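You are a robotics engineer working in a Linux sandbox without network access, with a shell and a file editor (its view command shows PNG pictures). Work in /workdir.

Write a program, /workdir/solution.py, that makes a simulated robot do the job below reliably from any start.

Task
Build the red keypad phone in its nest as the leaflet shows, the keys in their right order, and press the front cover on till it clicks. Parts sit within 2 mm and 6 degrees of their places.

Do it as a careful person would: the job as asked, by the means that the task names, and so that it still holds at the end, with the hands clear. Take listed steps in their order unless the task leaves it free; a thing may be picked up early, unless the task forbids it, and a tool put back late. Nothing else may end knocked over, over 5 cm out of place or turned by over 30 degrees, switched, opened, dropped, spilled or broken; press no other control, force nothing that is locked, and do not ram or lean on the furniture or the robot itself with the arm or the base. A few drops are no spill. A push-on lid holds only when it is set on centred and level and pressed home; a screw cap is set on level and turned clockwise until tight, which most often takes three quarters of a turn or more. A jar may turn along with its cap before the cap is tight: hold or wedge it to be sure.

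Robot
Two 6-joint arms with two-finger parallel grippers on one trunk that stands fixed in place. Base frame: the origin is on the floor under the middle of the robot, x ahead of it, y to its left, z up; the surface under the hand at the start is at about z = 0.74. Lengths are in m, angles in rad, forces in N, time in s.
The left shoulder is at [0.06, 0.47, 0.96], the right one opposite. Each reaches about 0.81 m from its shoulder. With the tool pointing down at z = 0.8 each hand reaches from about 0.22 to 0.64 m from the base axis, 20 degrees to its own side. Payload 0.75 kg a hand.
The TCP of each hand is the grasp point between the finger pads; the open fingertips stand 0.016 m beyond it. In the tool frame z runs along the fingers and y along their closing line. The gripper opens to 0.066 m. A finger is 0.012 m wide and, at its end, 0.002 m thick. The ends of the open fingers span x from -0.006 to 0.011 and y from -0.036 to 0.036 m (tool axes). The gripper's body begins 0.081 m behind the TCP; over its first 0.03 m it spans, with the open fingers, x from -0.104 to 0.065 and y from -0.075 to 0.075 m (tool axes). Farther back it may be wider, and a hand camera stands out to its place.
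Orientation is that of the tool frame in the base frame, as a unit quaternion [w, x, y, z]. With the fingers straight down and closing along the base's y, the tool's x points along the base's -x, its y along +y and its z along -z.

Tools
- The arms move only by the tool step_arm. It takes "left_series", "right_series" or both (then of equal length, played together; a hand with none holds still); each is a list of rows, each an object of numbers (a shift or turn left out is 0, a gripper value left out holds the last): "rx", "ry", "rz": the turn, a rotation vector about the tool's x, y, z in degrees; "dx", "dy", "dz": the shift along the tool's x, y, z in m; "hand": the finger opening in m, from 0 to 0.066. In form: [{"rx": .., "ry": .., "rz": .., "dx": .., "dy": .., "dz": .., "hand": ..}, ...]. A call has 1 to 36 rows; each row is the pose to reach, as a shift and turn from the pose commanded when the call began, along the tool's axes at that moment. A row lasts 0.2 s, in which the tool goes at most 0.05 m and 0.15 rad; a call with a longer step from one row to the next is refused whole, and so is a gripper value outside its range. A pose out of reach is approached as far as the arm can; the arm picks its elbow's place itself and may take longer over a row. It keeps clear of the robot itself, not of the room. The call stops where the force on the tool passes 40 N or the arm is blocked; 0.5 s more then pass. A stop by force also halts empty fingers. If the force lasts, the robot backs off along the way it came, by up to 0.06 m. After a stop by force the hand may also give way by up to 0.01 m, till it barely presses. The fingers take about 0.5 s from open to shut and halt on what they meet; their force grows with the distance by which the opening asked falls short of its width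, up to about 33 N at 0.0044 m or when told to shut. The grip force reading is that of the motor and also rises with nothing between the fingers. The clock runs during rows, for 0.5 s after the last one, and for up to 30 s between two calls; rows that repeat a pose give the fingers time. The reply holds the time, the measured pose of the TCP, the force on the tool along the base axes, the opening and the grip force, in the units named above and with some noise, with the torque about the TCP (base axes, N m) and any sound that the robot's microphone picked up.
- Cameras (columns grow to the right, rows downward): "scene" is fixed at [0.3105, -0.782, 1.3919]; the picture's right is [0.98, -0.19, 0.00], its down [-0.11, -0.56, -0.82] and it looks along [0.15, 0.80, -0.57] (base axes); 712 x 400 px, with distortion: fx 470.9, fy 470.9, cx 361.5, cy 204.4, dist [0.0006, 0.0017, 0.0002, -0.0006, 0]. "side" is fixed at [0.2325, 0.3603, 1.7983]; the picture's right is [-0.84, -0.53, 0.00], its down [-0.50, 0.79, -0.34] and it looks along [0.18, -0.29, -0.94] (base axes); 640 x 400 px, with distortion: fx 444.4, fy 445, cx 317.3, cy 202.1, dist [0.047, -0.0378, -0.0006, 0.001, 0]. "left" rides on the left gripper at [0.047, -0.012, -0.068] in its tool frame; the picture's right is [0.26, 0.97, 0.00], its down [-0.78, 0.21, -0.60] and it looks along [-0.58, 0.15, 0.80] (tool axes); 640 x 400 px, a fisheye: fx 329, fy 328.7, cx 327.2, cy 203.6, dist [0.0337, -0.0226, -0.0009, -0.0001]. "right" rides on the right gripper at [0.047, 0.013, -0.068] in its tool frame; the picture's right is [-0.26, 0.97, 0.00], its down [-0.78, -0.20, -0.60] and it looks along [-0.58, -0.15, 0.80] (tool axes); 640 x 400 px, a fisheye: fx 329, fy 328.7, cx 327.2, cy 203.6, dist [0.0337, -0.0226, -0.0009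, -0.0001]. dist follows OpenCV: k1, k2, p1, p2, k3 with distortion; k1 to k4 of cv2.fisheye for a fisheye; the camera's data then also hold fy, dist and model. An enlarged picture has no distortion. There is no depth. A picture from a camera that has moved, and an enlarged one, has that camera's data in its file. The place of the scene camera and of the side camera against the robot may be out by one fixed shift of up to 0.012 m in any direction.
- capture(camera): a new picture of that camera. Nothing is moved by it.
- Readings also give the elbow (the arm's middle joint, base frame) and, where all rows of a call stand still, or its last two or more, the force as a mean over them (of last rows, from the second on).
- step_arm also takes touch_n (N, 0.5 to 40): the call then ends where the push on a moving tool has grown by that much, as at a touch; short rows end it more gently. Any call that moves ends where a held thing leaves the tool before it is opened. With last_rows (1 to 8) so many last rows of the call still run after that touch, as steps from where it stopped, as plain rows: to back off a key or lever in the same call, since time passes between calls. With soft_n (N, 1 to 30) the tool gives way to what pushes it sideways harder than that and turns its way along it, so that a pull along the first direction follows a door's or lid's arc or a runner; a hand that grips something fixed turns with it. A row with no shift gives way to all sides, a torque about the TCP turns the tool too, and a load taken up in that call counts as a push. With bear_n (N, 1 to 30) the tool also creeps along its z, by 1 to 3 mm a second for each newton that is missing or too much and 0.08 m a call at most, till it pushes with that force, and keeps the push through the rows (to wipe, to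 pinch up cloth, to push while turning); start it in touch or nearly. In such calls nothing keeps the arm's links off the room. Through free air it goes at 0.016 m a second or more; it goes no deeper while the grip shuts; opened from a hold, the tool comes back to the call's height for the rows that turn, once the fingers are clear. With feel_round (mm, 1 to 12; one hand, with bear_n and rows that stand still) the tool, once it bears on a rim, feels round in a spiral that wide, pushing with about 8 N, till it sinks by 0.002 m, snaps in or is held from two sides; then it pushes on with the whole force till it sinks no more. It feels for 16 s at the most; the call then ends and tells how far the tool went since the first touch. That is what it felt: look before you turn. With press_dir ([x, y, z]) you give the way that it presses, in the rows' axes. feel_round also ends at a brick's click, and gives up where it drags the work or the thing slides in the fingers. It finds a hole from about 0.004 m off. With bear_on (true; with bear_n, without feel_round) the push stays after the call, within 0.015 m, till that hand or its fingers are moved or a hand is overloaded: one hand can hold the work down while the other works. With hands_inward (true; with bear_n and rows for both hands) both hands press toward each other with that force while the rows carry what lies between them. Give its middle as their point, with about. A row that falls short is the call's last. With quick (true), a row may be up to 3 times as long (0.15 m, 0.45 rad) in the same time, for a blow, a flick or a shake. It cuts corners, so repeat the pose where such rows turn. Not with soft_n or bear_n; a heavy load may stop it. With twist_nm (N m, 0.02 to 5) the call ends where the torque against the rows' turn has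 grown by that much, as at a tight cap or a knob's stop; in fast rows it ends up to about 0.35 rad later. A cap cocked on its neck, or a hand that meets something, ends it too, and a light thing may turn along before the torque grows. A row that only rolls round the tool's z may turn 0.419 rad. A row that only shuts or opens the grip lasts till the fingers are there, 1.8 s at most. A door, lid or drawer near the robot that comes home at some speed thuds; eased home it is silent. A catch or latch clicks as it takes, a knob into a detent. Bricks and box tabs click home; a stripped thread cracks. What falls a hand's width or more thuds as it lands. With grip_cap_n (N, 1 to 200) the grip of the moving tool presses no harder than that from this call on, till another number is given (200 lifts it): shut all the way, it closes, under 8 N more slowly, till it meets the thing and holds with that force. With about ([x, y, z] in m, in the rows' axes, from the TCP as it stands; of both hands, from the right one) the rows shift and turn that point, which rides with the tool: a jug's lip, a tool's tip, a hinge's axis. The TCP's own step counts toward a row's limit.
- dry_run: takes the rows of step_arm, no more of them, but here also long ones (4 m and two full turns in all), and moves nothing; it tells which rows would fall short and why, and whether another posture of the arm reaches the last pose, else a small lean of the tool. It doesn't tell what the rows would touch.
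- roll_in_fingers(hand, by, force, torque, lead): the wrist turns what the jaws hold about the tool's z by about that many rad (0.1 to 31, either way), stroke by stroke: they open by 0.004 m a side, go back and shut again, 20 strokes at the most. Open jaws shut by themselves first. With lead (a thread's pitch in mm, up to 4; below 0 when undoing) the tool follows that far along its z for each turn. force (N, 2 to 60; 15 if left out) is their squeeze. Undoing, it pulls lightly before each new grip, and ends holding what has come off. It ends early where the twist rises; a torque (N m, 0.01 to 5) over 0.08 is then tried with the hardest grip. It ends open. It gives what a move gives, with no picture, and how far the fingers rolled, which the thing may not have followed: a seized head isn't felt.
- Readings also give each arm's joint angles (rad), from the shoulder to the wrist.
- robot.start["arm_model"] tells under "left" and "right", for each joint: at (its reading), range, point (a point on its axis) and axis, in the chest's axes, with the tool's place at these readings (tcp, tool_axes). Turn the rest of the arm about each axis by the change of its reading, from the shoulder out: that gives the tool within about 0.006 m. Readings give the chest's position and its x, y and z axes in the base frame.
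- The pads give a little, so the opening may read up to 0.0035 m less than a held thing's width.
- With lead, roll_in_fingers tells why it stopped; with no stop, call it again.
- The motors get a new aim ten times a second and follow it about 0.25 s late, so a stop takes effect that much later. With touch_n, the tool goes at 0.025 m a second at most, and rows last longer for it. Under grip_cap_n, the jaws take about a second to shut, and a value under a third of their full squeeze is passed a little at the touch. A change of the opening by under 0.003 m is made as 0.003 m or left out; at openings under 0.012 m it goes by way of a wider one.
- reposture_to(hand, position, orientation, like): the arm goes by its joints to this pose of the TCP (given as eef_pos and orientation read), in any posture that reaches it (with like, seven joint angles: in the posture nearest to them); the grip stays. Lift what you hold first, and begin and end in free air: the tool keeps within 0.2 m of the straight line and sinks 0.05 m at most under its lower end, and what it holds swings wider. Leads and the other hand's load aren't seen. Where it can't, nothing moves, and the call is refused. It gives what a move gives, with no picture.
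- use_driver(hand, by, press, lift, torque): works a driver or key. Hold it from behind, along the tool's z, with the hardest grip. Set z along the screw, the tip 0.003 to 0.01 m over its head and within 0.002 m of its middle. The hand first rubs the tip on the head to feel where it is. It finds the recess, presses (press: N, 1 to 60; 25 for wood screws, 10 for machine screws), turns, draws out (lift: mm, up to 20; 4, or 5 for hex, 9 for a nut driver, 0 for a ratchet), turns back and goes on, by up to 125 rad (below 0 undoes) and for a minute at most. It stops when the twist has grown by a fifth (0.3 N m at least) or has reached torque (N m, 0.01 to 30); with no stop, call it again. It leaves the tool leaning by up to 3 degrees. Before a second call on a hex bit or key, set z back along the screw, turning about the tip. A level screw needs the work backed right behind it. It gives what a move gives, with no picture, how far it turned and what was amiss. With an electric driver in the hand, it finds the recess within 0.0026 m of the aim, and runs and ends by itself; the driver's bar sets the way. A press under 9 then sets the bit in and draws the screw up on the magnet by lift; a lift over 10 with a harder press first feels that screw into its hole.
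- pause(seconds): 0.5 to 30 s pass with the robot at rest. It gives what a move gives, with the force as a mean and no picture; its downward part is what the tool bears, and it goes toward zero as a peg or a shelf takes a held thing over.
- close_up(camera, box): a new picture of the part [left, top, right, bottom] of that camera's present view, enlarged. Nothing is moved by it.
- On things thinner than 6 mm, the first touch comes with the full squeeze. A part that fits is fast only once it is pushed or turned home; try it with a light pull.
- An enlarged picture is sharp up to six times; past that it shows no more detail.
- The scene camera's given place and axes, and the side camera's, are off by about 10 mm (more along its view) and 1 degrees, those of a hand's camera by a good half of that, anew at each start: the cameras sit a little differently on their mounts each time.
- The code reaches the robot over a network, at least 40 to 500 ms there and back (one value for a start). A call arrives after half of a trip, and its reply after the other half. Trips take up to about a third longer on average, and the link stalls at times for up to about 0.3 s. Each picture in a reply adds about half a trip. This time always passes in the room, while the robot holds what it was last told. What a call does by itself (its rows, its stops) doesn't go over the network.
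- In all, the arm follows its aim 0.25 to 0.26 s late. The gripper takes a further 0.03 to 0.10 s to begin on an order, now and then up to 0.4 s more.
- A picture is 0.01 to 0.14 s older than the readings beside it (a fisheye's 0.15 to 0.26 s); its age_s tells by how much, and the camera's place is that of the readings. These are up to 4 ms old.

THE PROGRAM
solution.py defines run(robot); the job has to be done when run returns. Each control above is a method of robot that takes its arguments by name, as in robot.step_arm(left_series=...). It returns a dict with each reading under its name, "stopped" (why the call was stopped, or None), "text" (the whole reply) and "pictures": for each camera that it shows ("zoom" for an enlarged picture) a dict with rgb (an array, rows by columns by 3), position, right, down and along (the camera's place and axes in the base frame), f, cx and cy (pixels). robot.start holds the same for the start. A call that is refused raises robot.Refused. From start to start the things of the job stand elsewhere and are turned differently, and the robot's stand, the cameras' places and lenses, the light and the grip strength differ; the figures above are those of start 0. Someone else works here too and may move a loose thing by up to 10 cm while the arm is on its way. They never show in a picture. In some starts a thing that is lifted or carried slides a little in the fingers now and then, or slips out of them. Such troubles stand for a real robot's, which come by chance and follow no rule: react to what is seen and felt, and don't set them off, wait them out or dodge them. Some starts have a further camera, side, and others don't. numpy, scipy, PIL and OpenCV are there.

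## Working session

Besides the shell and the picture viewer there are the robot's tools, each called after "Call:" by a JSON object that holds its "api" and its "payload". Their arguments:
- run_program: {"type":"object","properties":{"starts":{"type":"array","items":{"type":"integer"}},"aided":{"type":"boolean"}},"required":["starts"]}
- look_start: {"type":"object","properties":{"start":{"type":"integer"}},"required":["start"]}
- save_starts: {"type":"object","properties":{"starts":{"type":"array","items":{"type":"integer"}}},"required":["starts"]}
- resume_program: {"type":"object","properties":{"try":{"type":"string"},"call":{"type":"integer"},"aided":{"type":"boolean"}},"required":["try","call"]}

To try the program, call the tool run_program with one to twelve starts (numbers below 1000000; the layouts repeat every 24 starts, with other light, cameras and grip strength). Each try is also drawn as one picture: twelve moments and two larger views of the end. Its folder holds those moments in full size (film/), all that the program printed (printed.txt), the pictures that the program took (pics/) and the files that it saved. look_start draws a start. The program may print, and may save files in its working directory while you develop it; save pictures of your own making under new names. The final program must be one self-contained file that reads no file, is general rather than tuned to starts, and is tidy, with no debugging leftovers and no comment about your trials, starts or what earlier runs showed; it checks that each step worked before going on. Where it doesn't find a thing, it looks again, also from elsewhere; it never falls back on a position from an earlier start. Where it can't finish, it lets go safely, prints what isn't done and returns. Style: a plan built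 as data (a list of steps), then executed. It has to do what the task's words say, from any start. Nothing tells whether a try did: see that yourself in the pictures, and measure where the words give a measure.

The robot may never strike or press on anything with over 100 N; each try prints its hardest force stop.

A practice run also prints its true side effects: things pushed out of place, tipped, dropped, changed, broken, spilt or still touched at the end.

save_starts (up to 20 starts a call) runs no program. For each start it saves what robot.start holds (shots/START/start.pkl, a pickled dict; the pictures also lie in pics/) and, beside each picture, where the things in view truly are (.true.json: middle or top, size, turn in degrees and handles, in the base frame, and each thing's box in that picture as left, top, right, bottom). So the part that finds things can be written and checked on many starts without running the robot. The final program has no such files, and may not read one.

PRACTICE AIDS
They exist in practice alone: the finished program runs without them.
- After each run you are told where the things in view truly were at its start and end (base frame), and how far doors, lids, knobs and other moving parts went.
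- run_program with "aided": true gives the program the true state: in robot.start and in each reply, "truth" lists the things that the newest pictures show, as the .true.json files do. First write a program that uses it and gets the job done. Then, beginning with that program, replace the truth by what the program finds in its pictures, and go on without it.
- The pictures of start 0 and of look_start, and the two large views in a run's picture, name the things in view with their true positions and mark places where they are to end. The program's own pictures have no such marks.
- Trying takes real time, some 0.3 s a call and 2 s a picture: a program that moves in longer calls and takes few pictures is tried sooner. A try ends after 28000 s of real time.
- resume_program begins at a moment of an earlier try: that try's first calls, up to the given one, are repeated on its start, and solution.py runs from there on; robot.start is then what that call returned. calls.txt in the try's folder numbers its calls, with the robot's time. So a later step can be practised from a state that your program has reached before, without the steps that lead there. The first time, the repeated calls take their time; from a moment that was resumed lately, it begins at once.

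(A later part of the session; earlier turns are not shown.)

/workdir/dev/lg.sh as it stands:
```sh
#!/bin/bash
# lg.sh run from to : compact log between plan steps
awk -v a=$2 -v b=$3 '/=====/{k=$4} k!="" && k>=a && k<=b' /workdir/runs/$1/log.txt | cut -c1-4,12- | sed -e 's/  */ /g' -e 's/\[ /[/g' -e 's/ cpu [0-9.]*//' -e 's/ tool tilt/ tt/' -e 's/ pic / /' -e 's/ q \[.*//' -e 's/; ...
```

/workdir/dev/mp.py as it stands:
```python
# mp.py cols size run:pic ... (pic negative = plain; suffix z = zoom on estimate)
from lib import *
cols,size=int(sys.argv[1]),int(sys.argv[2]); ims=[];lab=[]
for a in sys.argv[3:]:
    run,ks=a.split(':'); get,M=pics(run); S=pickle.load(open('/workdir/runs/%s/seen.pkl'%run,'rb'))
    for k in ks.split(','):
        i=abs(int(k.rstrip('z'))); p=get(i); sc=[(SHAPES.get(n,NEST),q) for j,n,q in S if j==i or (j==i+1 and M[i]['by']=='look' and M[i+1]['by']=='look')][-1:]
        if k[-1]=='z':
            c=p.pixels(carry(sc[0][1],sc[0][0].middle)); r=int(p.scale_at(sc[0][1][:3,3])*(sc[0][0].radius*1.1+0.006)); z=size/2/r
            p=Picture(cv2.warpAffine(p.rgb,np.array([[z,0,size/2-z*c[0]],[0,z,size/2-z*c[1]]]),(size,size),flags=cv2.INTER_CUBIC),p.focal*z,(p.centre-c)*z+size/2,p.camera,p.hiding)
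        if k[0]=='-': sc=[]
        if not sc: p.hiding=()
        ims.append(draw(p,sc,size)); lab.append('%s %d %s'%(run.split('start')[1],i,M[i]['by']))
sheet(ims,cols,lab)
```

View /workdir/dev/v.png

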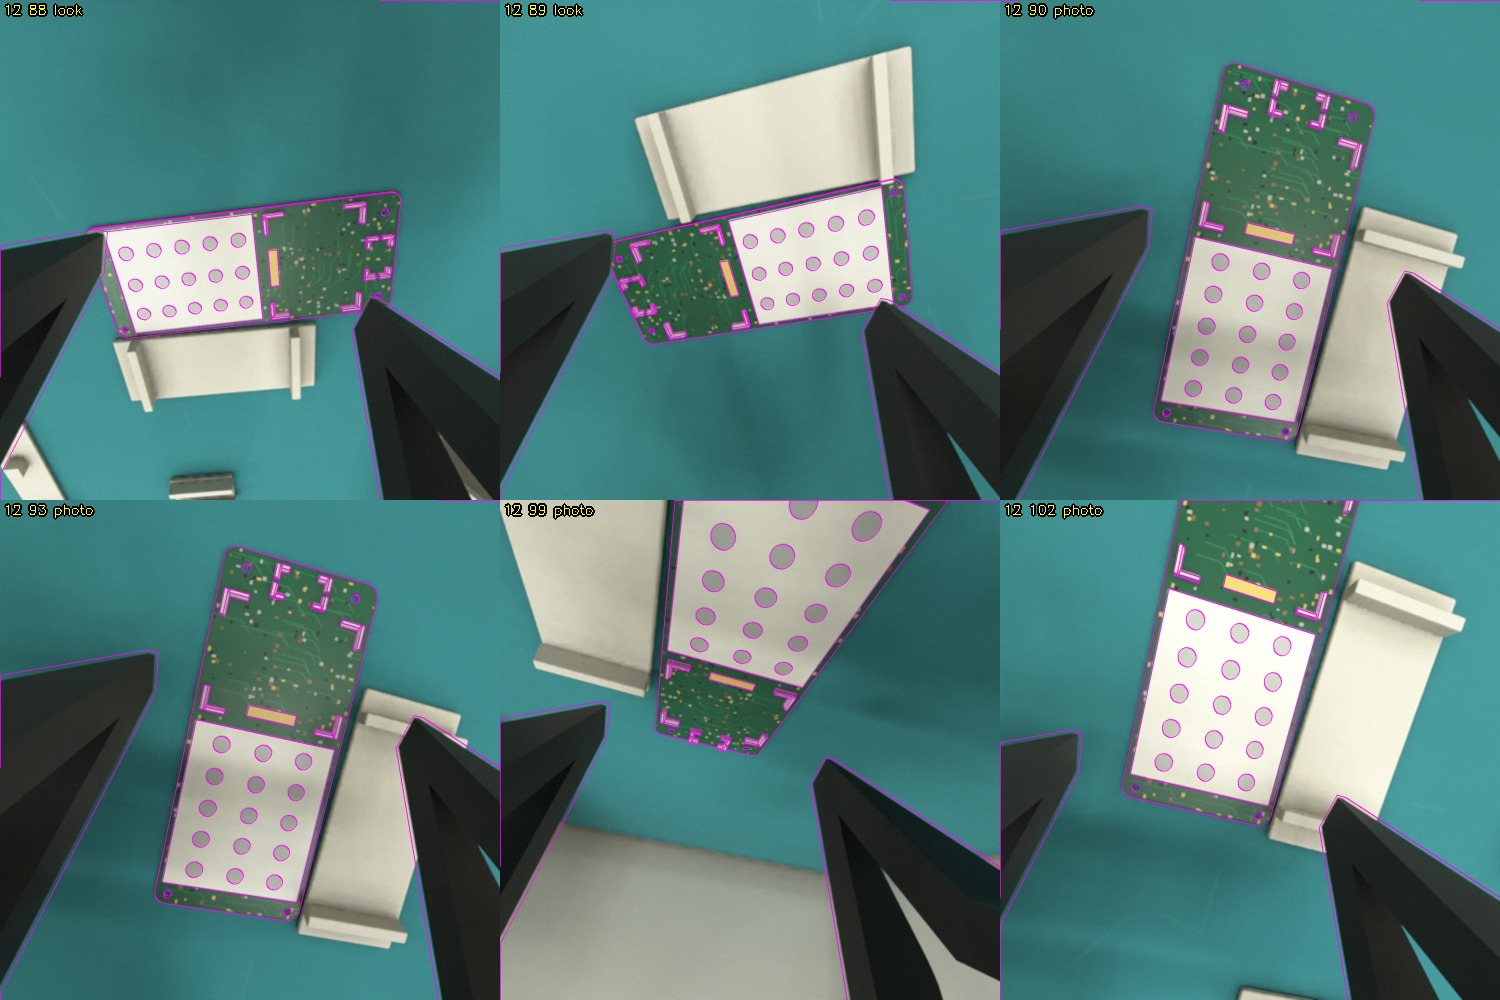

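```bash
cd /workdir/dev; for s in 1 2 6; do echo "--- $s"; ./lg.sh 025_start$s 4 4 | grep -v settle | cut -c1-140; done
```

```text
--- 1
 369 ===== 4 board (resume at call 369)
 375 inspect board True 81 [601.5 348.4 757.1|y-83.0 t0.6] 0.6 T[601 345 751|y-84 t0]
 375 plan l>seat c6.6 w50 o60 lean20 tip[-0. -50. 0.2] tt 20 [537.8 30.8 762.1|y-89.5 t0.3]
 378 see 82 [601.6 348.5 757.2|y-83.0 t0.5] 0.7 d (-0.0 0.1 0.1|-0.1 -0.2 -0.1) T[601 345 751|y-84 t0]
 384 grip 0.0 -> 49.6 F 11.8
 387 see 83 [602.7 349.5 787.5|y-82.1 t0.4] 0.8 d (-1.0 0.3 0.2|-0.2 -0.1 0.9) T[602 346 781|y-83 t0]
 387 as held l>seat c3.0 w50 o66 lean20 tip[0.2 -49.7 -0.4] tt 21 [537.8 30.8 762.1|y-89.5 t0.3] drop 0.9
 391 phone 84 (-0.1 0.1 -0.1|0.1 0.1 0.2) 0.9 part off (-1.0 -0.5 9.5|-0.3 0.0 0.2) T[534 29 766|y-90 t0]
 398 land short 0.9 miss [-0.1 0.1 -0.9 -0.1 -0.2 -0.2]
 401 phone 85 (0.3 0.5 0.0|-0.0 0.9 0.0) 0.8 part off (-0.0 0.1 2.1|-0.0 -0.8 0.4) T[535 27 759|y-90 t1]
 410 inspect board True 87 [538.2 30.2 762.1|y-89.2 t0.5] 0.6 off (0.5 0.4 0.0|0.1 0.3 0.3) ps 0.6 T[535 27 757|y-90 t0]
 410 SEATED board (0.5 0.4 0.0|0.1 0.3 0.3)
--- 2
 365 ===== 4 board (resume at call 365)
 371 inspect board True 83 [689.7 326.2 747.3|y-82.6 t5.3] 0.7 T[697 319 740|y-83 t5]
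 371 plan l>seat c6.1 w50 o60 lean25 tip[-0. -36.6 0.6] tt 25 [530.9 32.0 758.8|y-89.3 t0.0]
 375 see 84 [689.8 326.4 747.3|y-82.5 t5.4] 0.8 d (-0.2 0.1 0.0|-0.1 -0.2 0.1) T[697 319 740|y-83 t5]
 381 grip 0.0 -> 49.0 F 12.1
 382 !! step_arm stopped in row 5 (left hand): the held thing left the tool
 382 TROUBLE in pick Stopped the left arm stopped: stopped in row 5 (left hand): the held thing left the tool
 383 grip 0.0 -> 0.0 F 4.7
 393 inspect board True 86 [688.3 328.7 747.1|y-83.2 t5.3] 0.7 T[696 322 740|y-84 t5]
 393 plan l>seat c6.2 w50 o60 lean30 tip[-0. -10.8 1. ] tt 30 [530.9 32.0 758.8|y-89.3 t0.0]
 397 see 87 [688.3 328.7 747.2|y-83.2 t5.3] 0.7 d (0.0 -0.0 0.0|0.0 -0.3 -0.1) T[696 322 740|y-84 t5]
 403 grip 0.0 -> 49.3 F 11.4
 406 see 88 [687.7 328.6 774.7|y-82.9 t5.4] 0.8 d (-0.1 0.1 0.2|0.1 -0.1 0.4) T[695 322 767|y-84 t6]
 406 as held l>seat c3.0 w50 o66 lean30 tip[0. -10.8 0.6] tt 30 [530.9 32.0 758.8|y-89.3 t0.0] drop 0.8
 410 see 89 [531.9 29.6 772.8|y-89.4 t0.7] 0.8 d (-0.0 0.0 -0.0|-0.0 -0.0 0.0) T[536 25 771|y-90 t0]
 410 phone 89 (-0.0 -0.3 0.2|0.1 0.1 -0.0) 0.8 part off (2.5 1.3 13.8|0.1 -0.7 -0.1) T[536 25 771|y-90 t0]
 413 land short 3.7 miss [-0.6 1.8 -3.7 0.3 -0.2 -0.1]
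 416 see 90 [531.2 30.3 764.3|y-89.2 t0.3] 0.7 d (0.0 -0.0 0.1|0.3 -0.2 0.0) T[535 26 762|y-90 t0]
 416 phone 90 (0.0 -0.2 0.6|-0.0 0.4 0.0) 0.7 part off (1.5 0.4 4.9|0.1 -0.7 0.1) T[535 26 762|y-90 t0]
 422 land short 0.6 miss [-0.4 0.8 -0.6 0.1 -0.2 -0.2]
 425 see 91 [531.5 31.2 762.3|y-89.1 t0.5] 0.7 d (-0.0 -0.0 -0.0|0.0 0.0 -0.0) T[535 27 760|y-90 t1]
 425 phone 91 (0.5 0.0 0.7|-0.3 1.2 -0.2) 0.6 part off (0.2 0.4 2.8|0.0 -0.8 0.4) T[535 27 760|y-90 t1]
 431 land short 0.8 miss [0.1 0.5 -0.8 0.4 0. -0. ]
 434 see 92 [531.3 31.0 763.4|y-89.3 t1.4] 0.7 d (-0.0 0.0 0.3|1.4 -0.1 0.1) T[535 27 760|y-90 t2]
 434 phone 92 (0.5 0.0 0.5|-0.3 1.1 -0.3) 0.6 part off (0.4 0.3 4.0|1.5 -0.2 0.3) T[535 27 760|y-90 t2]
 444 land short 1.2 miss [0.2 0.8 -1.2 -0.3 -0.2 0.1]
 447 see 93 [531.3 30.6 764.5|y-89.7 t2.6] 0.7 d (0.0 0.0 0.7|2.8 -0.2 -0.1) T[535 26 760|y-90 t3]
 447 phone 93 (0.5 0.1 0.7|-0.3 1.0 -0.3) 0.6 part off (0.7 0.2 5.0|2.5 0.2 -0.0) T[535 26 760|y-90 t3]
 456 inspect board True 95 [531.4 30.6 761.1|y-89.7 t2.5] 0.6 off (1.4 0.4 2.3|2.5 -0.3 -0.4) ps 0.6 T[535 26 757|y-90 t2]
 456 plan l>seat c7.0 w50 o60 lean35 tip[0. 2.2 1.4] tt 35 [530.9 32.0 758.8|y-89.3 t0.0]
 460 see 96 [531.2 30.7 761.4|y-89.8 t2.6] 0.7 d (-0.1 -0.1 0.2|0.0 -0.1 -0.1) T[535 26 757|y-90 t2]
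 473 grip 0.0 -> 49.3 F 13.2
 476 see 97 [530.1 30.6 789.2|y-90.2 t2.3] 0.8 d (0.0 0.3 0.5|0.1 0.0 -0.3) T[534 26 785|y-91 t2]
 476 as held l>seat c1.1 w50 o66 lean35 tip[-0. 2.5 2.4] tt 35 [530.9 32.0 758.8|y-89.3 t0.0] drop 0.0
 480 see 98 [531.7 30.6 772.2|y-89.4 t0.4] 0.8 d (0.0 -0.0 0.0|-0.0 0.0 -0.0) T[536 26 770|y-90 t0]
 480 phone 98 (-0.1 -0.0 0.6|-0.0 -0.0 -0.1) 0.6 part off (1.5 0.8 12.7|0.3 -0.3 0.0) T[536 26 770|y-90 t0]
 489 land short 0.3 miss [0.2 -0.1 -0.3 -0.1 -0.3 0.1]
 492 phone 99 (-0.1 -0.8 0.5|0.2 -0.2 0.0) 0.7 part off (-0.2 0.4 0.6|-0.5 0.4 -0.2) T[535 28 757|y-90 t1]
 493 grip 54.6 -> 55.5 F 6.7
 501 inspect board True 101 [532.0 31.8 758.8|y-89.3 t0.4] 0.6 off (0.1 1.0 -0.0|0.2 -0.4 0.1) ps 0.5 T[536 27 757|y-90 t0]
 501 SEATED board (0.1 1.0 -0.0|0.2 -0.4 0.1)
--- 6
 387 ===== 4 board (resume at call 387)
 393 inspect board True 84 [591.8 389.5 746.5|y-119.3 t5.7] 0.6 T[594 387 740|y-120 t6]
 393 plan l>seat c7.6 w50 o60 lean25 tip[-0. -23.9 0.6] tt 25 [534.9 30.4 758.2|y-89.8 t0.0]
 396 see 85 [591.8 389.6 746.8|y-119.3 t5.7] 0.7 d (-0.0 -0.0 0.2|0.0 -0.2 0.0) T[594 387 740|y-120 t6]
 399 grip 0.0 -> 49.3 F 11.5
 402 see 86 [589.9 388.9 775.4|y-119.5 t5.5] 0.8 d (0.0 0.8 0.4|0.2 -0.2 -0.1) T[592 386 769|y-120 t5]
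 402 as held l>seat c3.0 w50 o66 lean25 tip[0. -23.7 0.4] tt 25 [534.9 30.4 758.2|y-89.8 t0.0] drop 0.6
 408 see 87 [535.1 29.2 770.7|y-89.5 t4.4] 0.8 d (0.0 -0.0 -2.4|-4.7 0.0 -0.0) T[536 26 765|y-90 t4]
 408 phone 87 (-0.0 -0.0 -0.0|-0.1 -0.0 0.0) 0.8 part off (1.2 0.2 12.6|-4.2 -0.7 0.2) T[536 26 765|y-90 t4]
 414 land short 0.9 miss [0.4 -0.3 -0.9 -0.1 0. 0.1]
 417 phone 88 (0.0 0.0 0.3|-0.1 0.1 -0.1) 0.8 part off (-0.3 -0.5 1.4|0.0 -0.0 -0.0) T[535 28 758|y-90 t0]
 426 inspect board True 90 [535.5 27.8 760.3|y-88.4 t4.6] 0.6 off (2.6 0.5 2.1|0.1 -4.7 1.4) ps 0.4 T[536 25 757|y-89 t5]
 426 plan l>seat c6.4 w50 o60 lean20 tip[-0. -50. 0.2] tt 20 [534.9 30.4 758.2|y-89.8 t0.0]
 429 see 91 [535.6 28.2 760.6|y-88.4 t4.8] 0.7 d (-0.3 0.1 0.3|0.1 -0.2 -0.0) T[536 25 757|y-89 t5]
 439 grip 0.0 -> 55.1 F 14.6
 439 TROUBLE in pick Trouble the fingers have missed the board 91
 448 inspect board True 93 [535.5 27.8 760.5|y-88.1 t4.8] 0.6 off (2.6 0.5 2.3|0.2 -4.9 1.6) ps 0.5 T[536 25 757|y-88 t5]
 448 plan l>seat c6.8 w50 o60 lean40 tip[0. 2.2 1.7] tt 40 [534.9 30.4 758.2|y-89.8 t0.0]
 451 see 94 [535.3 27.8 760.7|y-88.2 t5.0] 0.7 d (-0.0 -0.1 0.2|-0.2 -0.2 -0.1) T[536 25 757|y-88 t5]
 458 grip 0.0 -> 55.1 F 14.3
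 458 TROUBLE in pick Trouble the fingers have missed the board 94
 467 inspect board True 96 [535.4 29.2 760.4|y-88.0 t4.8] 0.6 off (1.2 0.4 2.2|0.2 -4.8 1.7) ps 0.5 T[536 26 757|y-88 t5]
 467 plan l>seat c7.2 w50 o60 lean30 tip[-0. -23.5 1. ] tt 30 [534.9 30.4 758.2|y-89.8 t0.0]
 470 see 97 [535.4 29.2 760.7|y-88.1 t4.8] 0.7 d (0.1 -0.0 0.2|-0.1 -0.0 -0.0) T[536 26 757|y-88 t5]
 477 grip 0.0 -> 55.1 F 14.4
 477 TROUBLE in pick Trouble the fingers have missed the board 97
 486 inspect board True 99 [535.4 29.4 760.4|y-88.2 t4.9] 0.6 off (1.0 0.4 2.2|0.1 -4.9 1.6) ps 0.5 T[536 26 757|y-88 t5]
 486 plan l>seat c8.6 w50 o60 lean-20 tip[-0. -50. 0.2] tt 20 [534.9 30.4 758.2|y-89.8 t0.0]
 490 see 100 [534.6 29.4 760.4|y-88.2 t4.8] 0.6 d (0.0 -0.7 -0.0|-0.0 0.1 -0.0) T[536 26 757|y-88 t5]
 500 grip 0.0 -> 49.7 F 11.8
 503 see 101 [534.8 26.2 794.2|y-88.2 t5.9] 0.7 d (-0.1 0.4 0.2|-0.2 -0.3 0.2) T[536 23 791|y-89 t6]
 503 as held l>seat c2.6 w50 o66 lean-20 tip[0. -49.6 1. ] tt 20 [534.9 30.4 758.2|y-89.8 t0.0] drop 0.0
 507 see 102 [535.7 28.4 773.6|y-90.0 t0.8] 0.7 d (-0.0 0.0 -0.0|-0.0 0.0 -0.0) T[537 25 772|y-90 t1]
 507 phone 102 (-0.5 0.0 0.1|0.1 -0.5 -0.1) 0.4 part off (2.6 0.7 15.2|0.3 -0.3 -0.1) T[537 25 772|y-90 t1]
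 515 land short 5.9 miss [-1.7 1.4 -5.9 0.9 0.5 -0.1]
 518 see 103 [536.4 28.9 765.2|y-90.5 t4.7] 0.7 d (0.7 -0.2 0.7|-0.7 -3.3 -0.8) T[537 26 762|y-91 t5]
 518 phone 103 (-0.6 0.4 0.2|0.1 -0.3 -0.1) 0.4 part off (2.1 1.0 6.7|-0.0 -4.3 -0.6) T[537 26 762|y-91 t5]
 522 land short 2.1 miss [-3. 0.6 -2.1 0.9 0.6 -0.4]
 525 see 104 [538.4 30.6 764.6|y-89.2 t2.5] 0.7 d (0.0 -0.0 1.4|1.6 0.1 0.1) T[539 28 761|y-89 t3]
 525 phone 104 (0.0 0.0 0.0|0.0 0.0 0.0) 0.3 part off (-0.1 3.5 6.4|2.3 -1.1 0.5) T[539 28 761|y-89 t3]
 535 land short 3.3 miss [-2.5 0.3 -3.3 0.7 0.5 -0.1]
 538 see 105 [536.8 30.8 765.6|y-89.4 t1.8] 0.7 d (-0.1 -0.1 1.5|1.3 0.6 0.2) T[538 28 763|y-90 t2]
 538 phone 105 (0.0 0.0 0.0|0.0 0.0 0.0) 0.4 part off (-0.3 1.8 7.3|1.8 0.1 0.4) T[538 28 763|y-90 t2]
 546 land short 2.9 miss [-2.1 1.2 -2.9 0.4 -0.1 0. ]
 549 see 106 [536.9 29.2 765.6|y-89.8 t1.7] 0.7 d (-0.0 0.0 1.7|1.8 0.1 0.0) T[538 26 763|y-90 t2]
 549 phone 106 (-0.0 0.1 0.1|0.0 -0.3 -0.2) 0.4 part off (1.3 1.9 7.2|1.7 0.0 0.2) T[538 26 763|y-90 t2]
 558 inspect board True 108 [537.8 29.1 764.6|y-89.7 t4.8] 0.6 off (1.3 2.9 6.4|0.1 -4.8 0.1) ps 0.4 T[538 26 762|y-90 t5]
 558 TROUBLE in advance Trouble the board could not be seated 108
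 560 END
```

```bash
cd /workdir/dev; export OMP_NUM_THREADS=1 OPENBLAS_NUM_THREADS=1; python mp.py 3 600 025_start6:87,88,89,90,91,94; awk '$1>=409 && $1<=421' ../runs/025_start6/calls.log | cut -c1-200;  awk '$1>=409 && $1<=421' ../runs/025_start6/log.txt | cut -c1-150
```

```text
 409  750.4 l follow   n4 aim [-52.2, 54.03, 57.1, 29.08, 50.37, 107.9] r-a [0.17, 2.93, 0.32, -0.23, -0.05, 0.02] tip [510.5, 30.3, 764.1] F [10.7, -13.0, -5.7]
 410  751.5 l settle   n1 aim [-52.01, 55.52, 56.09, 28.86, 50.84, 108.24] r-a [-0.07, 1.33, 1.04, -0.01, -0.2, -0.22] tip [510.8, 29.6, 766.8] F [-4.4, 7.0, -0.1]
 411  752.5 l settle   n1 aim [-51.93, 56.15, 55.99, 28.91, 50.74, 108.26] r-a [-0.12, 0.68, 0.63, -0.08, 0.06, -0.05] tip [512.5, 28.1, 769.9] F [-8.3, 11.0, 1.6]
 412  753.6 l settle   n1 aim [-51.99, 55.8, 56.9, 29.05, 50.49, 108.04] r-a [-0.07, 1.1, 0.12, -0.11, 0.16, -0.03] tip [511.5, 29.6, 767.0] F [4.2, -6.1, 0.2]
 413  755.3 l follow   n4 aim [-52.05, 57.44, 56.69, 28.95, 50.56, 108.01] r-a [0.05, -0.24, 0.87, -0.03, -0.45, -0.23] tip [510.1, 31.2, 760.8] F [-2.7, 4.0, 4.9]
 414  756.7 l follow   n3 aim [-52.0, 57.5, 57.23, 28.92, 50.01, 107.78] r-a [-0.06, -0.19, 0.34, 0.46, -0.12, -0.28] tip [510.6, 30.7, 760.4] F [-5.3, 8.0, 7.6]
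 415  758.0 l relax    n2 aim [-52.07, 55.3, 57.24, 29.38, 49.8, 107.5] r-a [0.0, 1.97, 0.33, -0.01, 0.12, 0.02] tip [510.6, 30.7, 760.7] F [1.7, -1.4, -1.1]
 418  761.2 l grip     n2 aim [-52.07, 55.3, 57.24, 29.38, 49.8, 107.5] r-a [0.13, 1.9, 0.4, -0.02, 0.44, 0.11] tip [511.1, 32.9, 760.9] F [2.5, -1.3, -1.7]
 419  762.7 l follow   n3 aim [-51.94, 53.5, 57.31, 29.35, 50.16, 107.61] r-a [0.04, 3.02, 0.49, -0.14, -0.02, -0.04] tip [512.1, 31.5, 767.3] F [3.3, -5.1, -4.9]
 420  764.7 l follow   n6 aim [-51.9, 50.55, 56.85, 27.83, 53.04, 109.75] r-a [-0.05, 3.08, 0.72, 0.21, -0.15, -0.33] tip [511.9, 31.3, 796.4] F [-0.2, -0.1, -5.6]
 421  766.5 l go       n4 aim [-39.82, 56.59, 40.05, -3.44, 66.92, 118.34] r-a [-0.13, 0.07, 1.5, 0.41, -0.55, -0.05] tip [545.9, 57.2, 824.7] F [-14.1, 10.8, -0.3]
 412  753.6   settle n 3 miss [ 0.1  0.1 -0.6  0.1  0.  -0. ]
 414  756.7   land short 0.9 miss [ 0.4 -0.3 -0.9 -0.1  0.   0.1] q [57.3 57.6]
 417  759.3   phone pic 88 (0.02 0.08 0.35|-0.1 0.1 -0.1) 0.80 part off (-0.38 -0.52 1.44|0.0 -0.0 -0.0) T[535 28 758|y-90 t0]
 418  761.2   grip 54.6 -> 54.0 F 0.1
```

View /workdir/dev/v.png

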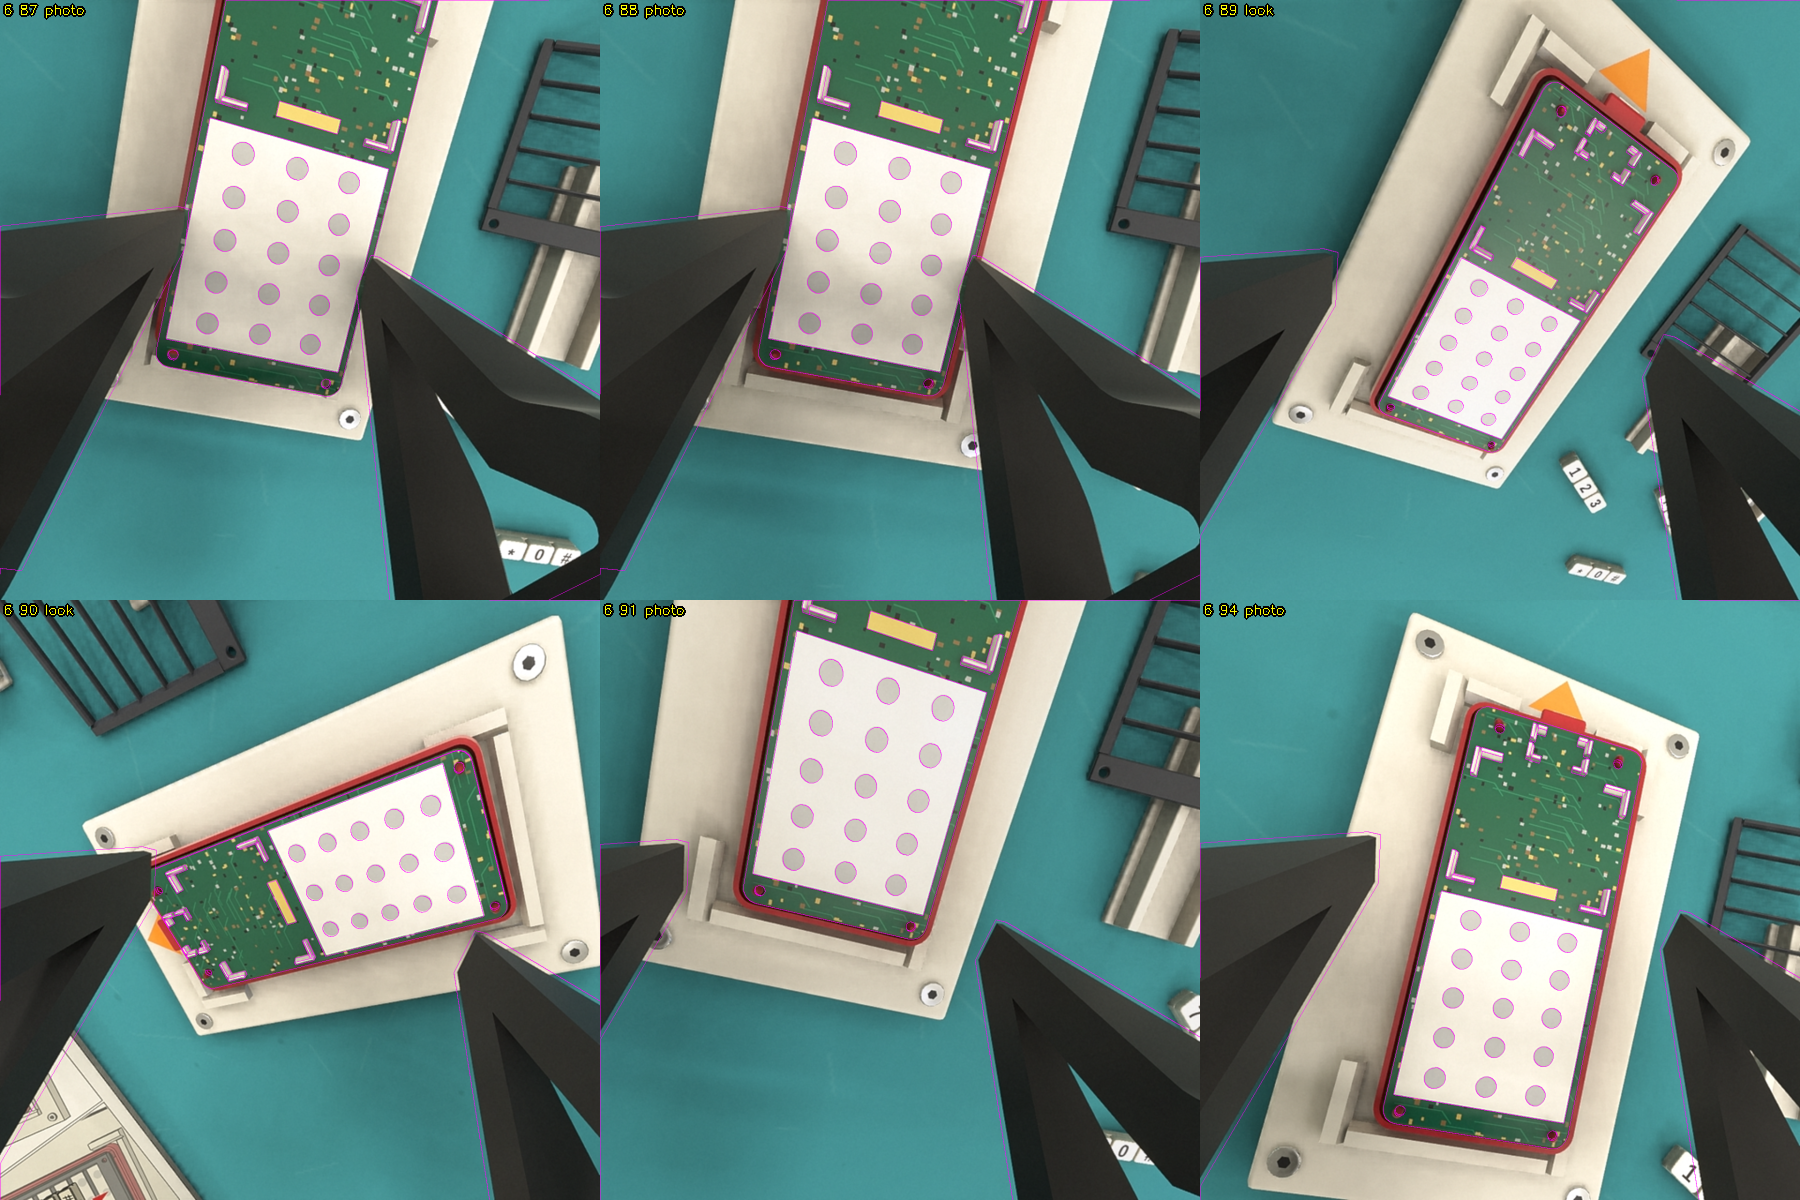

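```bash
cd /workdir/dev; ./lg.sh 025_start9 1 1 | grep -v settle | cut -c1-140; echo; ./lg.sh 025_start2 5 8 | grep -v "settle\|see " | cut -c1-135
```

```text
 196 ===== 1 motor (resume at call 196)
 202 inspect motor True 53 [492.8 280.5 751.4|y-90.8 t0.8] 0.5 T[490 282 751|y-90 t0]
 202 plan l>seat c6.6 w10 o20 lean30 tip[1.5 0.9 4.5] tt 33 [568.4 10.1 754.5|y-90.5 t4.7]
 205 see 54 [493.0 280.2 751.3|y-90.7 t0.7] 0.9 d (0.2 0.2 -0.1|-0.1 -0.0 0.1) T[490 282 751|y-90 t0]
 215 grip 0.0 -> 8.7 F 18.3
 218 see 55 [495.8 281.5 782.0|y-90.6 t1.1] 0.6 d (0.1 -0.1 -0.0|0.1 0.1 0.1) T[493 284 782|y-89 t0]
 218 as held l>seat c3.8 w10 o66 lean30 tip[3. 1.9 5.7] tt 33 [568.4 10.1 754.5|y-90.5 t4.7] drop 0.0
 222 phone 56 (-0.0 -0.4 0.0|0.3 0.2 0.0) 0.7 part off (-0.1 0.2 10.7|4.2 -0.3 -0.1) T[569 13 763|y-89 t4]
 235 land short 0.2 miss [-0. -0.5 -0.2 -0.3 -0.4 0. ]
 238 phone 57 (0.7 0.2 -1.1|-0.1 0.3 0.0) 0.6 part off (-1.6 -0.1 2.2|4.7 0.3 -0.0) T[569 14 754|y-89 t4]
 248 land short 1.9 miss [0.4 0. -1.9 -0.5 -0.1 0.1]
 251 phone 58 (0.3 -0.5 -0.0|0.5 0.8 0.2) 0.7 part off (-0.0 0.9 1.2|4.2 -0.1 -0.3) T[569 13 753|y-89 t4]
 258 land short -0.1 miss [-1.2 0.3 0.1 -0.2 0.3 -0.3]
 261 phone 59 (-0.1 -0.5 0.2|0.3 0.3 0.1) 0.7 part off (0.0 1.2 -0.0|5.4 0.9 0.3) T[569 13 752|y-89 t5]
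 271 land short 0.3 miss [0.2 -0.4 -0.3 -0.2 -0.1 0.1]
 274 phone 60 (-0.0 -0.2 0.2|0.3 0.1 0.0) 0.7 part off (-1.3 0.1 0.5|4.7 0.5 -0.1) T[568 14 753|y-89 t4]
 283 inspect motor True 62 [568.1 9.4 753.4|y-90.0 t2.0] 0.8 off (0.6 -0.1 -0.6|1.6 1.3 0.5) ps 0.6 T[569 12 751|y-77 t0]
 283 SEATED motor (0.6 -0.1 -0.6|1.6 1.3 0.5)
 334 ===== 1 motor (resume at call 334)
 340 inspect motor False 73 [568.1 9.4 754.1|y-90.0 t0.1] 0.0 off (0.6 -0.1 0.0|-0.0 0.0 0.5) ps 0.6 T[568 15 751|y128 t162]
 349 look_round motor 0
 435 survey 104 missing []
 442 inspect motor False 106 [667.6 -213.4 762.1|y-6.7 t88.1] 0.8 T[568 15 751|y128 t162]
 448 inspect motor False 108 [382.2 -158.3 757.5|y164.9 t99.1] 0.7 T[568 15 751|y128 t162]
 534 survey 136 missing []
 540 inspect motor False 138 [373.8 -195.0 751.0|y-11.3 t95.4] 0.6 T[568 15 751|y128 t162]
 546 inspect motor False 140 [469.7 -168.7 754.7|y-177.2 t90.4] 0.4 T[568 15 751|y128 t162]
 623 survey 165 missing []
 629 inspect motor False 167 [556.0 -140.5 763.5|y-1.0 t94.7] 0.7 T[568 15 751|y128 t162]
 635 inspect motor False 169 [388.8 -161.8 763.3|y-13.6 t89.8] 0.4 T[568 15 751|y128 t162]
 642 inspect motor False 171 [556.2 -105.0 754.2|y7.2 t88.0] 0.5 T[568 15 751|y128 t162]
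 642 TROUBLE in advance Trouble the motor is not to be found 171
 644 END

 501 ===== 5 earpiece (resume at call 501)
 507 inspect earpiece True 103 [482.6 341.6 751.3|y-86.9 t1.7] 0.9 T[491 337 751|y-88 t0]
 507 plan l>seat c10.6 w6 o16 lean40 tip[2.5 -0. 4.5] tt 41 [584.6 32.5 760.4|y-89.3 t8.1]
 522 grip 0.0 -> 5.3 F 15.0
 525 TROUBLE in sight Lost the earpiece is not where it should be 105
 526 grip 0.0 -> 5.3 F 13.9
 529 land short 0.3 miss [-1.8 0.6 -0.3 -0.7 -0.2 0.1]
 539 inspect earpiece True 107 [321.8 59.9 742.0|y-147.3 t2.0] 0.9 T[327 58 740|y-148 t0]
 539 plan l>seat c15.7 w6 o16 lean35 tip[2.5 -0. 4.2] tt 36 [584.6 32.5 760.4|y-89.3 t8.1]
 550 grip 0.0 -> 5.3 F 13.8
 553 as held l>seat c2.3 w6 o66 lean34 tip[-1. -2.1 4.9] tt 35 [584.4 32.5 760.0|y-89.3 t0.0] drop 0.0
 558 TROUBLE in sight Lost the earpiece is not where it should be 110
 559 grip 0.0 -> 5.3 F 14.3
 563 land short 0.3 miss [-1.7 -0.1 -0.3 -0.4 0.1 0.1]
 573 inspect earpiece True 112 [355.0 23.2 742.1|y-135.6 t1.8] 0.9 T[359 21 740|y-136 t0]
 573 plan l>top c18.4 w6 o16 lean0 tip[0. 0. 0.] tt 0 [390.0 40.0 741.6|y-60.0 t0.0]
 581 land short 0.4 miss [-0.4 0.3 -0.4 -0.7 -0.3 -0. ]
 582 grip 0.0 -> 5.3 F 14.5
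 585 as held l>top c17.1 w6 o66 lean-0 tip[-0.4 -0.1 0.5] tt 1 [390.0 40.0 741.6|y-60.0 t0.0] drop 0.0
 588 land short 0.4 miss [-1.3 0.5 -0.4 -0.5 -0.5 0. ]
 598 inspect earpiece True 116 [391.2 40.2 741.9|y-60.4 t0.6] 0.9 T[396 38 740|y-61 t0]
 598 plan l>seat c11.6 w14 o24 lean35 tip[0. 2.5 4.2] tt 43 [584.6 32.5 760.4|y-89.3 t8.1]
 612 grip 0.0 -> 13.2 F 12.9
 615 as held l>seat c7.6 w14 o66 lean35 tip[0. 2.5 4. ] tt 36 [584.4 32.3 761.0|y-89.3 t8.1] drop 1.4
 619 phone 119 (-0.2 -0.3 0.3|-0.1 -0.0 0.1) 0.6 part off (0.9 -0.3 9.2|-0.1 -8.2 -0.2) T[588 27 766|y-90 t8]
 621 land short 0.7 miss [-0.4 -0. -0.7 -0.3 -0.2 0.6]
 624 phone 120 (-0.3 -0.3 0.7|-0.1 0.2 0.1) 0.6 part off (0.7 0.4 4.9|0.6 -8.0 0.3) T[588 27 762|y-90 t7]
 626 land short 0.4 miss [-0.8 0.2 -0.4 -0.1 0.5 -0.5]
 629 phone 121 (-0.1 -0.2 0.7|-0.0 0.1 0.1) 0.6 part off (1.0 1.3 4.0|0.8 -8.1 0.6) T[589 26 761|y-90 t8]
 646 land short 0.3 miss [-0.9 0.3 -0.3 0.1 0. 0. ]
 649 phone 122 (-0.3 -0.3 2.0|-0.5 -0.5 -0.2) 0.5 part off (1.6 2.3 3.0|0.8 -7.9 0.2) T[590 26 761|y-91 t8]
 658 land short -0.9 miss [0.7 0.1 0.9 -0.1 -0.5 -0.2]
 661 phone 123 (-0.3 -0.4 1.9|-0.6 -0.4 -0.2) 0.5 part off (1.0 -0.5 1.6|0.3 -7.8 -0.5) T[587 27 760|y-91 t8]
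 670 inspect earpiece True 125 [583.6 32.4 760.6|y-89.6 t1.7] 0.9 off (0.1 -0.7 0.6|-0.5 -1.6 -0.3) ps 0.5 T[586 27 758|y-90 t0]
 670 SEATED earpiece (0.1 -0.7 0.6|-0.5 -1.6 -0.3)
 670 ===== 6 display (resume at call 670)
 677 inspect display True 127 [624.3 -65.8 749.4|y-90.0 t24.9] 0.7 T[627 -70 740|y-91 t25]
 677 plan r~>top c27.8 w33 o54 lean55 tip[12.2 1.1 -1.8] tt 37 [339.6 -0.7 751.2|y-120.0 t27.3]
 685 land short 2.1 miss [-0.2 -0. -2.1 0.2 -0.5 0. ]
 686 grip 0.0 -> 33.3 F 11.9
 689 as held r>top c19.1 w34 o66 lean50 tip[14.8 1.8 -3. ] tt 31 [339.6 -0.7 751.2|y-120.0 t27.3] drop 0.0
 695 land short -0.2 miss [1.4 -1.5 0.2 0.5 -0.6 0.1]
 707 inspect display True 131 [336.0 -1.8 741.5|y-119.5 t0.4] 0.8 T[340 -4 740|y-120 t0]
 707 plan l>seat c8.4 w34 o44 lean35 tip[-10.5 0. 4.2] tt 35 [559.0 32.2 760.0|y-89.3 t0.0]
 733 grip 0.0 -> 33.3 F 11.8
 736 as held l>seat c4.7 w34 o66 lean35 tip[-10.3 0.2 4.4] tt 35 [559.0 32.2 760.4|y-89.3 t1.3] drop 0.0
 740 phone 134 (0.3 -1.0 1.8|0.8 0.6 0.3) 0.5 part off (-1.2 0.8 5.0|-0.1 -0.6 -0.3) T[563 29 765|y-90 t1]
 750 land short -1.5 miss [0.3 0.4 1.5 -0.1 -0.3 0.1]
 753 phone 135 (-0.7 -1.2 1.7|0.5 -0.4 0.2) 0.4 part off (1.3 -0.3 0.6|1.0 -1.2 0.0) T[561 27 760|y-90 t1]
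 758 land short -0.4 miss [-0.2 -0.6 0.4 -0.3 -0.2 -0.2]
 761 phone 136 (-0.6 -1.3 1.7|0.7 -0.4 0.3) 0.4 part off (-0.5 0.5 0.3|1.0 0.2 0.1) T[562 29 760|y-90 t2]
 770 inspect display True 138 [558.9 31.8 759.5|y-89.5 t0.6] 0.8 off (0.3 -0.1 -0.5|-0.6 0.2 -0.2) ps 0.5 T[561 28 758|y-90 t0]
 770 SEATED display (0.3 -0.1 -0.5|-0.6 0.2 -0.2)
 770 ===== 7 key frame (resume at call 770)
 777 inspect key frame True 140 [535.4 -103.8 749.2|y-90.9 t20.4] 0.6 T[537 -108 740|y-92 t20]
 777 plan r>top c15.0 w49 o53 lean10 tip[0. 0. 0.9] tt 10 [250.0 70.0 741.6|y30.0 t0.0]
 786 land short 0.9 miss [0.1 -0.1 -0.9 0.7 -0.6 -0.1]
 787 grip 0.0 -> 48.3 F 11.9
 790 as held r>top c9.7 w49 o66 lean9 tip[0. -0.7 2. ] tt 9 [250.0 70.0 741.6|y30.0 t0.0] drop 0.0
 798 land short 0.9 miss [0.3 0.1 -0.9 0.7 -0.4 0. ]
 809 inspect key frame True 144 [249.6 69.9 741.6|y29.9 t0.2] 0.7 T[254 69 740|y29 t0]
 809 plan l>seat c4.9 w49 o59 lean25 tip[-0. -10. 2.1] tt 25 [505.0 31.5 760.0|y-89.3 t0.0]
 816 land short 1.7 miss [-1.3 2.8 -1.7 -0.2 -0.3 0.2]
 817 grip 0.0 -> 48.3 F 12.3
 820 as held l>seat c0.5 w49 o66 lean25 tip[-0. -14.2 3.3] tt 25 [505.0 31.5 760.0|y-89.3 t0.0] drop 0.0
 825 TROUBLE in sight Lost the key frame is not where it should be 147
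 826 grip 0.0 -> 48.3 F 12.4
 830 land short 0.6 miss [-1. 3.5 -0.6 -0.2 -0. 0.1]
 840 inspect key frame True 149 [361.4 76.7 741.5|y-29.5 t0.4] 0.6 T[366 74 740|y-30 t0]
 840 plan l>seat c5.8 w49 o59 lean30 tip[0. 14.3 2.5] tt 30 [505.0 31.5 760.0|y-89.3 t0.0]
 847 land short 1.3 miss [-0.7 2.6 -1.3 -0. -0. -0. ]
 848 grip 0.0 -> 48.3 F 12.0
 851 TROUBLE in sight Lost the key frame is not where it should be 151
 852 grip 0.0 -> 48.3 F 11.1
 857 land short 0.8 miss [-1.6 2.8 -0.8 0.3 0. 0.1]
 868 inspect key frame True 153 [291.5 -82.8 741.0|y165.0 t0.8] 0.7 T[294 -84 740|y164 t0]
 868 plan l>seat c6.5 w49 o59 lean15 tip[-0. -23.6 1.3] tt 15 [505.0 31.5 760.0|y-89.3 t0.0]
 876 land short 2.1 miss [-1.6 2.6 -2.1 0.1 -0. 0. ]
 877 grip 0.0 -> 48.5 F 12.3
 880 as held l>seat c1.3 w49 o66 lean14 tip[-0.1 -24.1 2.4] tt 14 [505.0 31.5 760.0|y-89.3 t0.0] drop 0.0
 885 phone 156 (0.0 -1.4 -0.8|1.3 -0.6 0.1) 0.4 part off (0.4 2.2 12.1|-1.0 0.4 -0.1) T[509 27 769|y-90 t0]
 893 land short 1.4 miss [-0.5 0.7 -1.4 -0.1 0. -0.1]
 896 phone 157 (1.0 -0.8 0.1|0.7 1.0 0.2) 0.5 part off (-0.0 6.0 0.6|-2.8 2.1 179.8) T[508 27 759|y-90 t1]
 898 !! step_arm stopped in row 10 (left hand): the held thing left the tool
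 898 TROUBLE in land Stopped the left arm stopped: stopped in row 10 (left hand): the held thing left the tool
 909 inspect key frame False 159 [512.0 5.6 742.8|y75.1 t2.5] 0.7 T[508 27 758|y-89 t0]
 918 look_round key frame 1
 925 inspect key frame True 164 [505.0 31.4 760.2|y-89.0 t0.8] 0.7 off (0.1 0.0 0.2|-0.8 0.0 0.3) ps 0.5 T[508 27 758|y-89 t0]
 925 SEATED key frame (0.1 0.0 0.2|-0.8 0.0 0.3)
 925 ===== 8 call row (resume at call 925)
 932 inspect call row True 166 [699.8 -142.9 740.2|y-88.6 t1.3] 0.7 T[701 -149 740|y-89 t0]
 932 plan r~>top c25.5 w41 o60 lean-43 tip[-0.3 1.2 5.1] tt 43 [350.0 20.0 741.6|y-90.0 t0.0]
 946 grip 0.0 -> 40.8 F 12.6
 949 as held r>top c12.4 w42 o66 lean-41 tip[-0. 0.5 3.8] tt 41 [350.0 20.0 741.6|y-120.0 t0.0] drop 0.0
 952 land short 0.6 miss [3.1 -1.4 -0.6 -0.1 -0.8 -0.3]
 964 inspect call row True 170 [347.6 21.8 741.6|y-118.6 t1.0] 0.7 T[352 20 740|y-119 t0]
 964 plan l>seat c3.8 w9 o19 lean35 tip[2. -0. 6.1] tt 35 [530.0 31.8 760.0|y-89.0 t0.0]
 973 grip 0.0 -> 8.0 F 23.1
 976 as held l>seat c3.6 w9 o66 lean35 tip[1.4 0.2 4.6] tt 35 [530.0 31.8 760.0|y-89.0 t0.0] drop 0.9
 980 phone 173 (0.4 -0.8 0.0|0.1 -0.1 0.1) 0.5 part off (-1.5 2.1 8.3|1.2 0.2 0.2) T[535 29 766|y-89 t1]
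 983 land short 1.5 miss [-1.1 0.6 -1.5 0. 0.2 0.3]
 986 phone 174 (0.7 -0.0 0.2|-0.1 0.6 0.1) 0.6 part off (0.2 0.7 2.7|-0.2 -0.6 -0.2) T[535 27 761|y-90 t1]
 992 land short 1.6 miss [-0.9 0.9 -1.6 0. -0. 0.2]
 995 phone 175 (0.8 -0.3 0.6|-0.2 0.8 0.0) 0.6 part off (0.9 1.2 2.7|0.0 -0.4 -0.2) T[535 26 761|y-90 t1]
1004 land short 0.5 miss [-0.7 0.8 -0.5 0.3 0.4 0.5]
1007 phone 176 (1.1 -0.1 0.3|-0.1 1.0 0.0) 0.6 part off (0.5 0.6 2.2|0.3 -0.6 -0.5) T[534 26 760|y-90 t1]
1014 land short 1.0 miss [-0.3 -0.4 -1. -0.4 -0.1 0. ]
1017 phone 177 (1.0 -0.0 0.4|-0.3 1.1 -0.1) 0.6 part off (-0.3 0.2 2.3|0.1 0.3 0.1) T[534 27 760|y-90 t2]
1026 inspect call row True 179 [529.7 31.7 760.4|y-89.3 t4.3] 0.7 off (0.1 -0.3 0.4|-4.0 -1.4 -0.3) ps 0.5 T[534 27 758|y-90 t0]
1026 plan l>seat c3.7 w41 o51 lean40 tip[0. 2. 6.4] tt 40 [530.0 31.8 760.0|y-89.0 t0.0]
1046 grip 0.0 -> 40.3 F 12.1
1049 as held l>seat c1.8 w41 o66 lean37 tip[-0.1 3.5 6.7] tt 37 [530.0 31.8 760.0|y-89.0 t0.0] drop 0.0
1053 phone 182 (-0.0 -1.1 0.6|0.5 -0.8 -0.1) 0.5 part off (1.4 1.7 11.9|-4.2 0.3 0.2) T[535 26 770|y-90 t2]
1057 land short 0.7 miss [0.2 1. -0.7 0.4 -0.2 -0.3]
1060 phone 183 (0.2 -0.9 0.5|0.0 -0.0 -0.2) 0.6 part off (0.6 -0.2 1.6|0.3 -1.0 0.4) T[533 27 759|y-90 t6]
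1065 land short 0.3 miss [0.6 -0.3 -0.3 -0.1 -0.3 -0.5]
1068 phone 184 (0.5 -0.7 0.3|-0.2 -0.2 0.0) 0.6 part off (-0.2 -0.3 1.8|-0.1 0.3 0.3) T[533 27 759|y-90 t5]
1076 land short 0.8 miss [0. 0.8 -0.8 -0. -0.3 -0.5]
1079 phone 185 (0.7 -0.4 0.4|0.2 -0.5 -0.1) 0.6 part off (0.5 -0.1 2.1|-0.6 0.4 0.7) T[534 26 759|y-89 t5]
1084 land short 1.1 miss [-0. 0.3 -1.1 -0.2 -0.2 0.2]
1087 phone 186 (0.8 -0.7 0.2|-0.3 0.7 -0.1) 0.5 part off (-0.1 -0.0 3.6|-1.9 0.1 -0.0) T[534 27 760|y-90 t7]
1096 inspect call row True 188 [531.6 31.6 761.8|y-89.1 t19.8] 0.8 off (0.2 1.6 1.8|19.8 -0.8 0.1) ps 0.5 T[534 27 758|y-90 t19]
1096 plan l>seat c5.1 w9 o19 lean35 tip[2. -0. 6.1] tt 35 [530.0 31.8 760.0|y-89.0 t0.0]
1114 grip 0.0 -> 8.8 F 20.2
1117 as held l>seat c3.1 w10 o66 lean34 tip[1.8 0.3 5.7] tt 35 [530.0 31.8 760.0|y-89.0 t0.0] drop 0.1
1121 phone 191 (0.8 -0.9 0.4|-0.0 0.7 0.1) 0.5 part off (-1.8 2.6 8.3|0.8 -0.6 0.5) T[536 29 767|y-89 t1]
1127 land short 1.8 miss [-1.9 0.9 -1.8 -0.1 0.3 -0.4]
1130 phone 192 (1.4 -0.6 0.1|-0.1 1.0 -0.0) 0.4 part off (1.1 2.6 2.9|0.4 -1.3 1.0) T[536 25 761|y-89 t1]
1138 land short 2.1 miss [-0.7 0.4 -2.1 0. -0.1 -0.1]
1141 phone 193 (1.4 -0.8 0.4|-0.3 1.4 -0.2) 0.4 part off (1.3 1.2 2.3|-1.0 -1.8 0.2) T[534 25 761|y-90 t2]
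1147 land short 0.9 miss [-0.3 0.1 -0.9 -0.6 -0.4 -0.2]
1150 phone 194 (1.7 -0.5 -0.4|-0.5 1.2 -0.2) 0.4 part off (-0.0 0.6 2.5|0.0 0.7 0.3) T[534 26 759|y-90 t3]
1159 land short 2.5 miss [-1.8 1.4 -2.5 0. 0.1 0.1]
1162 phone 195 (1.4 -0.9 0.2|0.3 1.2 0.2) 0.4 part off (1.6 3.3 3.6|-1.5 -0.8 -0.5) T[536 25 761|y-90 t2]
1171 inspect call row True 197 [533.5 31.0 762.2|y-89.9 t24.4] 0.8 off (0.8 3.4 2.2|24.4 -1.0 -0.7) ps 0.4 T[535 26 758|y-91 t24]
1171 plan l>seat c5.8 w9 o19 lean30 tip[-10.8 0. 5.7] tt 30 [530.0 31.8 760.0|y-89.0 t0.0]
1191 grip 0.0 -> 9.0 F 15.4
1194 as held l>seat c4.8 w10 o66 lean31 tip[-9.7 0.3 3.4] tt 29 [530.0 31.9 760.6|y-89.0 t1.6] drop 0.7
1198 phone 200 (0.3 -0.3 0.3|-0.1 0.4 -0.1) 0.5 part off (-0.9 0.8 10.2|2.2 2.3 -0.3) T[534 28 768|y-90 t3]
1204 land short 0.6 miss [-1. 0.8 -0.6 0.2 0.2 0.1]
1207 phone 201 (0.9 -0.2 0.3|-0.2 0.3 -0.1) 0.5 part off (0.7 1.1 3.9|0.4 1.5 -0.0) T[534 26 761|y-90 t3]
1218 land short 1.0 miss [-1.2 0.4 -1. -0.1 0.1 -0.1]
1221 phone 202 (1.0 -0.4 -0.1|-0.2 0.4 -0.1) 0.4 part off (0.3 1.5 4.1|0.0 1.7 0.1) T[535 26 761|y-90 t3]
1227 land short 1.2 miss [-2.5 0.4 -1.2 -0.1 0.5 -0.4]
1230 phone 203 (0.7 -0.2 0.4|-0.2 0.2 -0.3) 0.5 part off (0.4 2.5 3.7|0.5 2.0 0.6) T[536 26 761|y-90 t2]
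1237 land short 0.8 miss [-1. -0.4 -0.8 -0. -0.1 -0.1]
1240 phone 204 (0.8 0.3 0.4|-0.3 0.9 -0.3) 0.6 part off (-0.6 1.0 3.7|0.1 1.0 0.1) T[535 27 762|y-90 t2]
1249 inspect call row True 206 [531.4 31.0 762.0|y-89.4 t21.0] 0.7 off (0.8 1.4 1.9|20.9 -1.0 -0.2) ps 0.5 T[534 26 758|y-90 t18]
1249 TROUBLE in advance Trouble the call row could not be seated 206
1251 END
```

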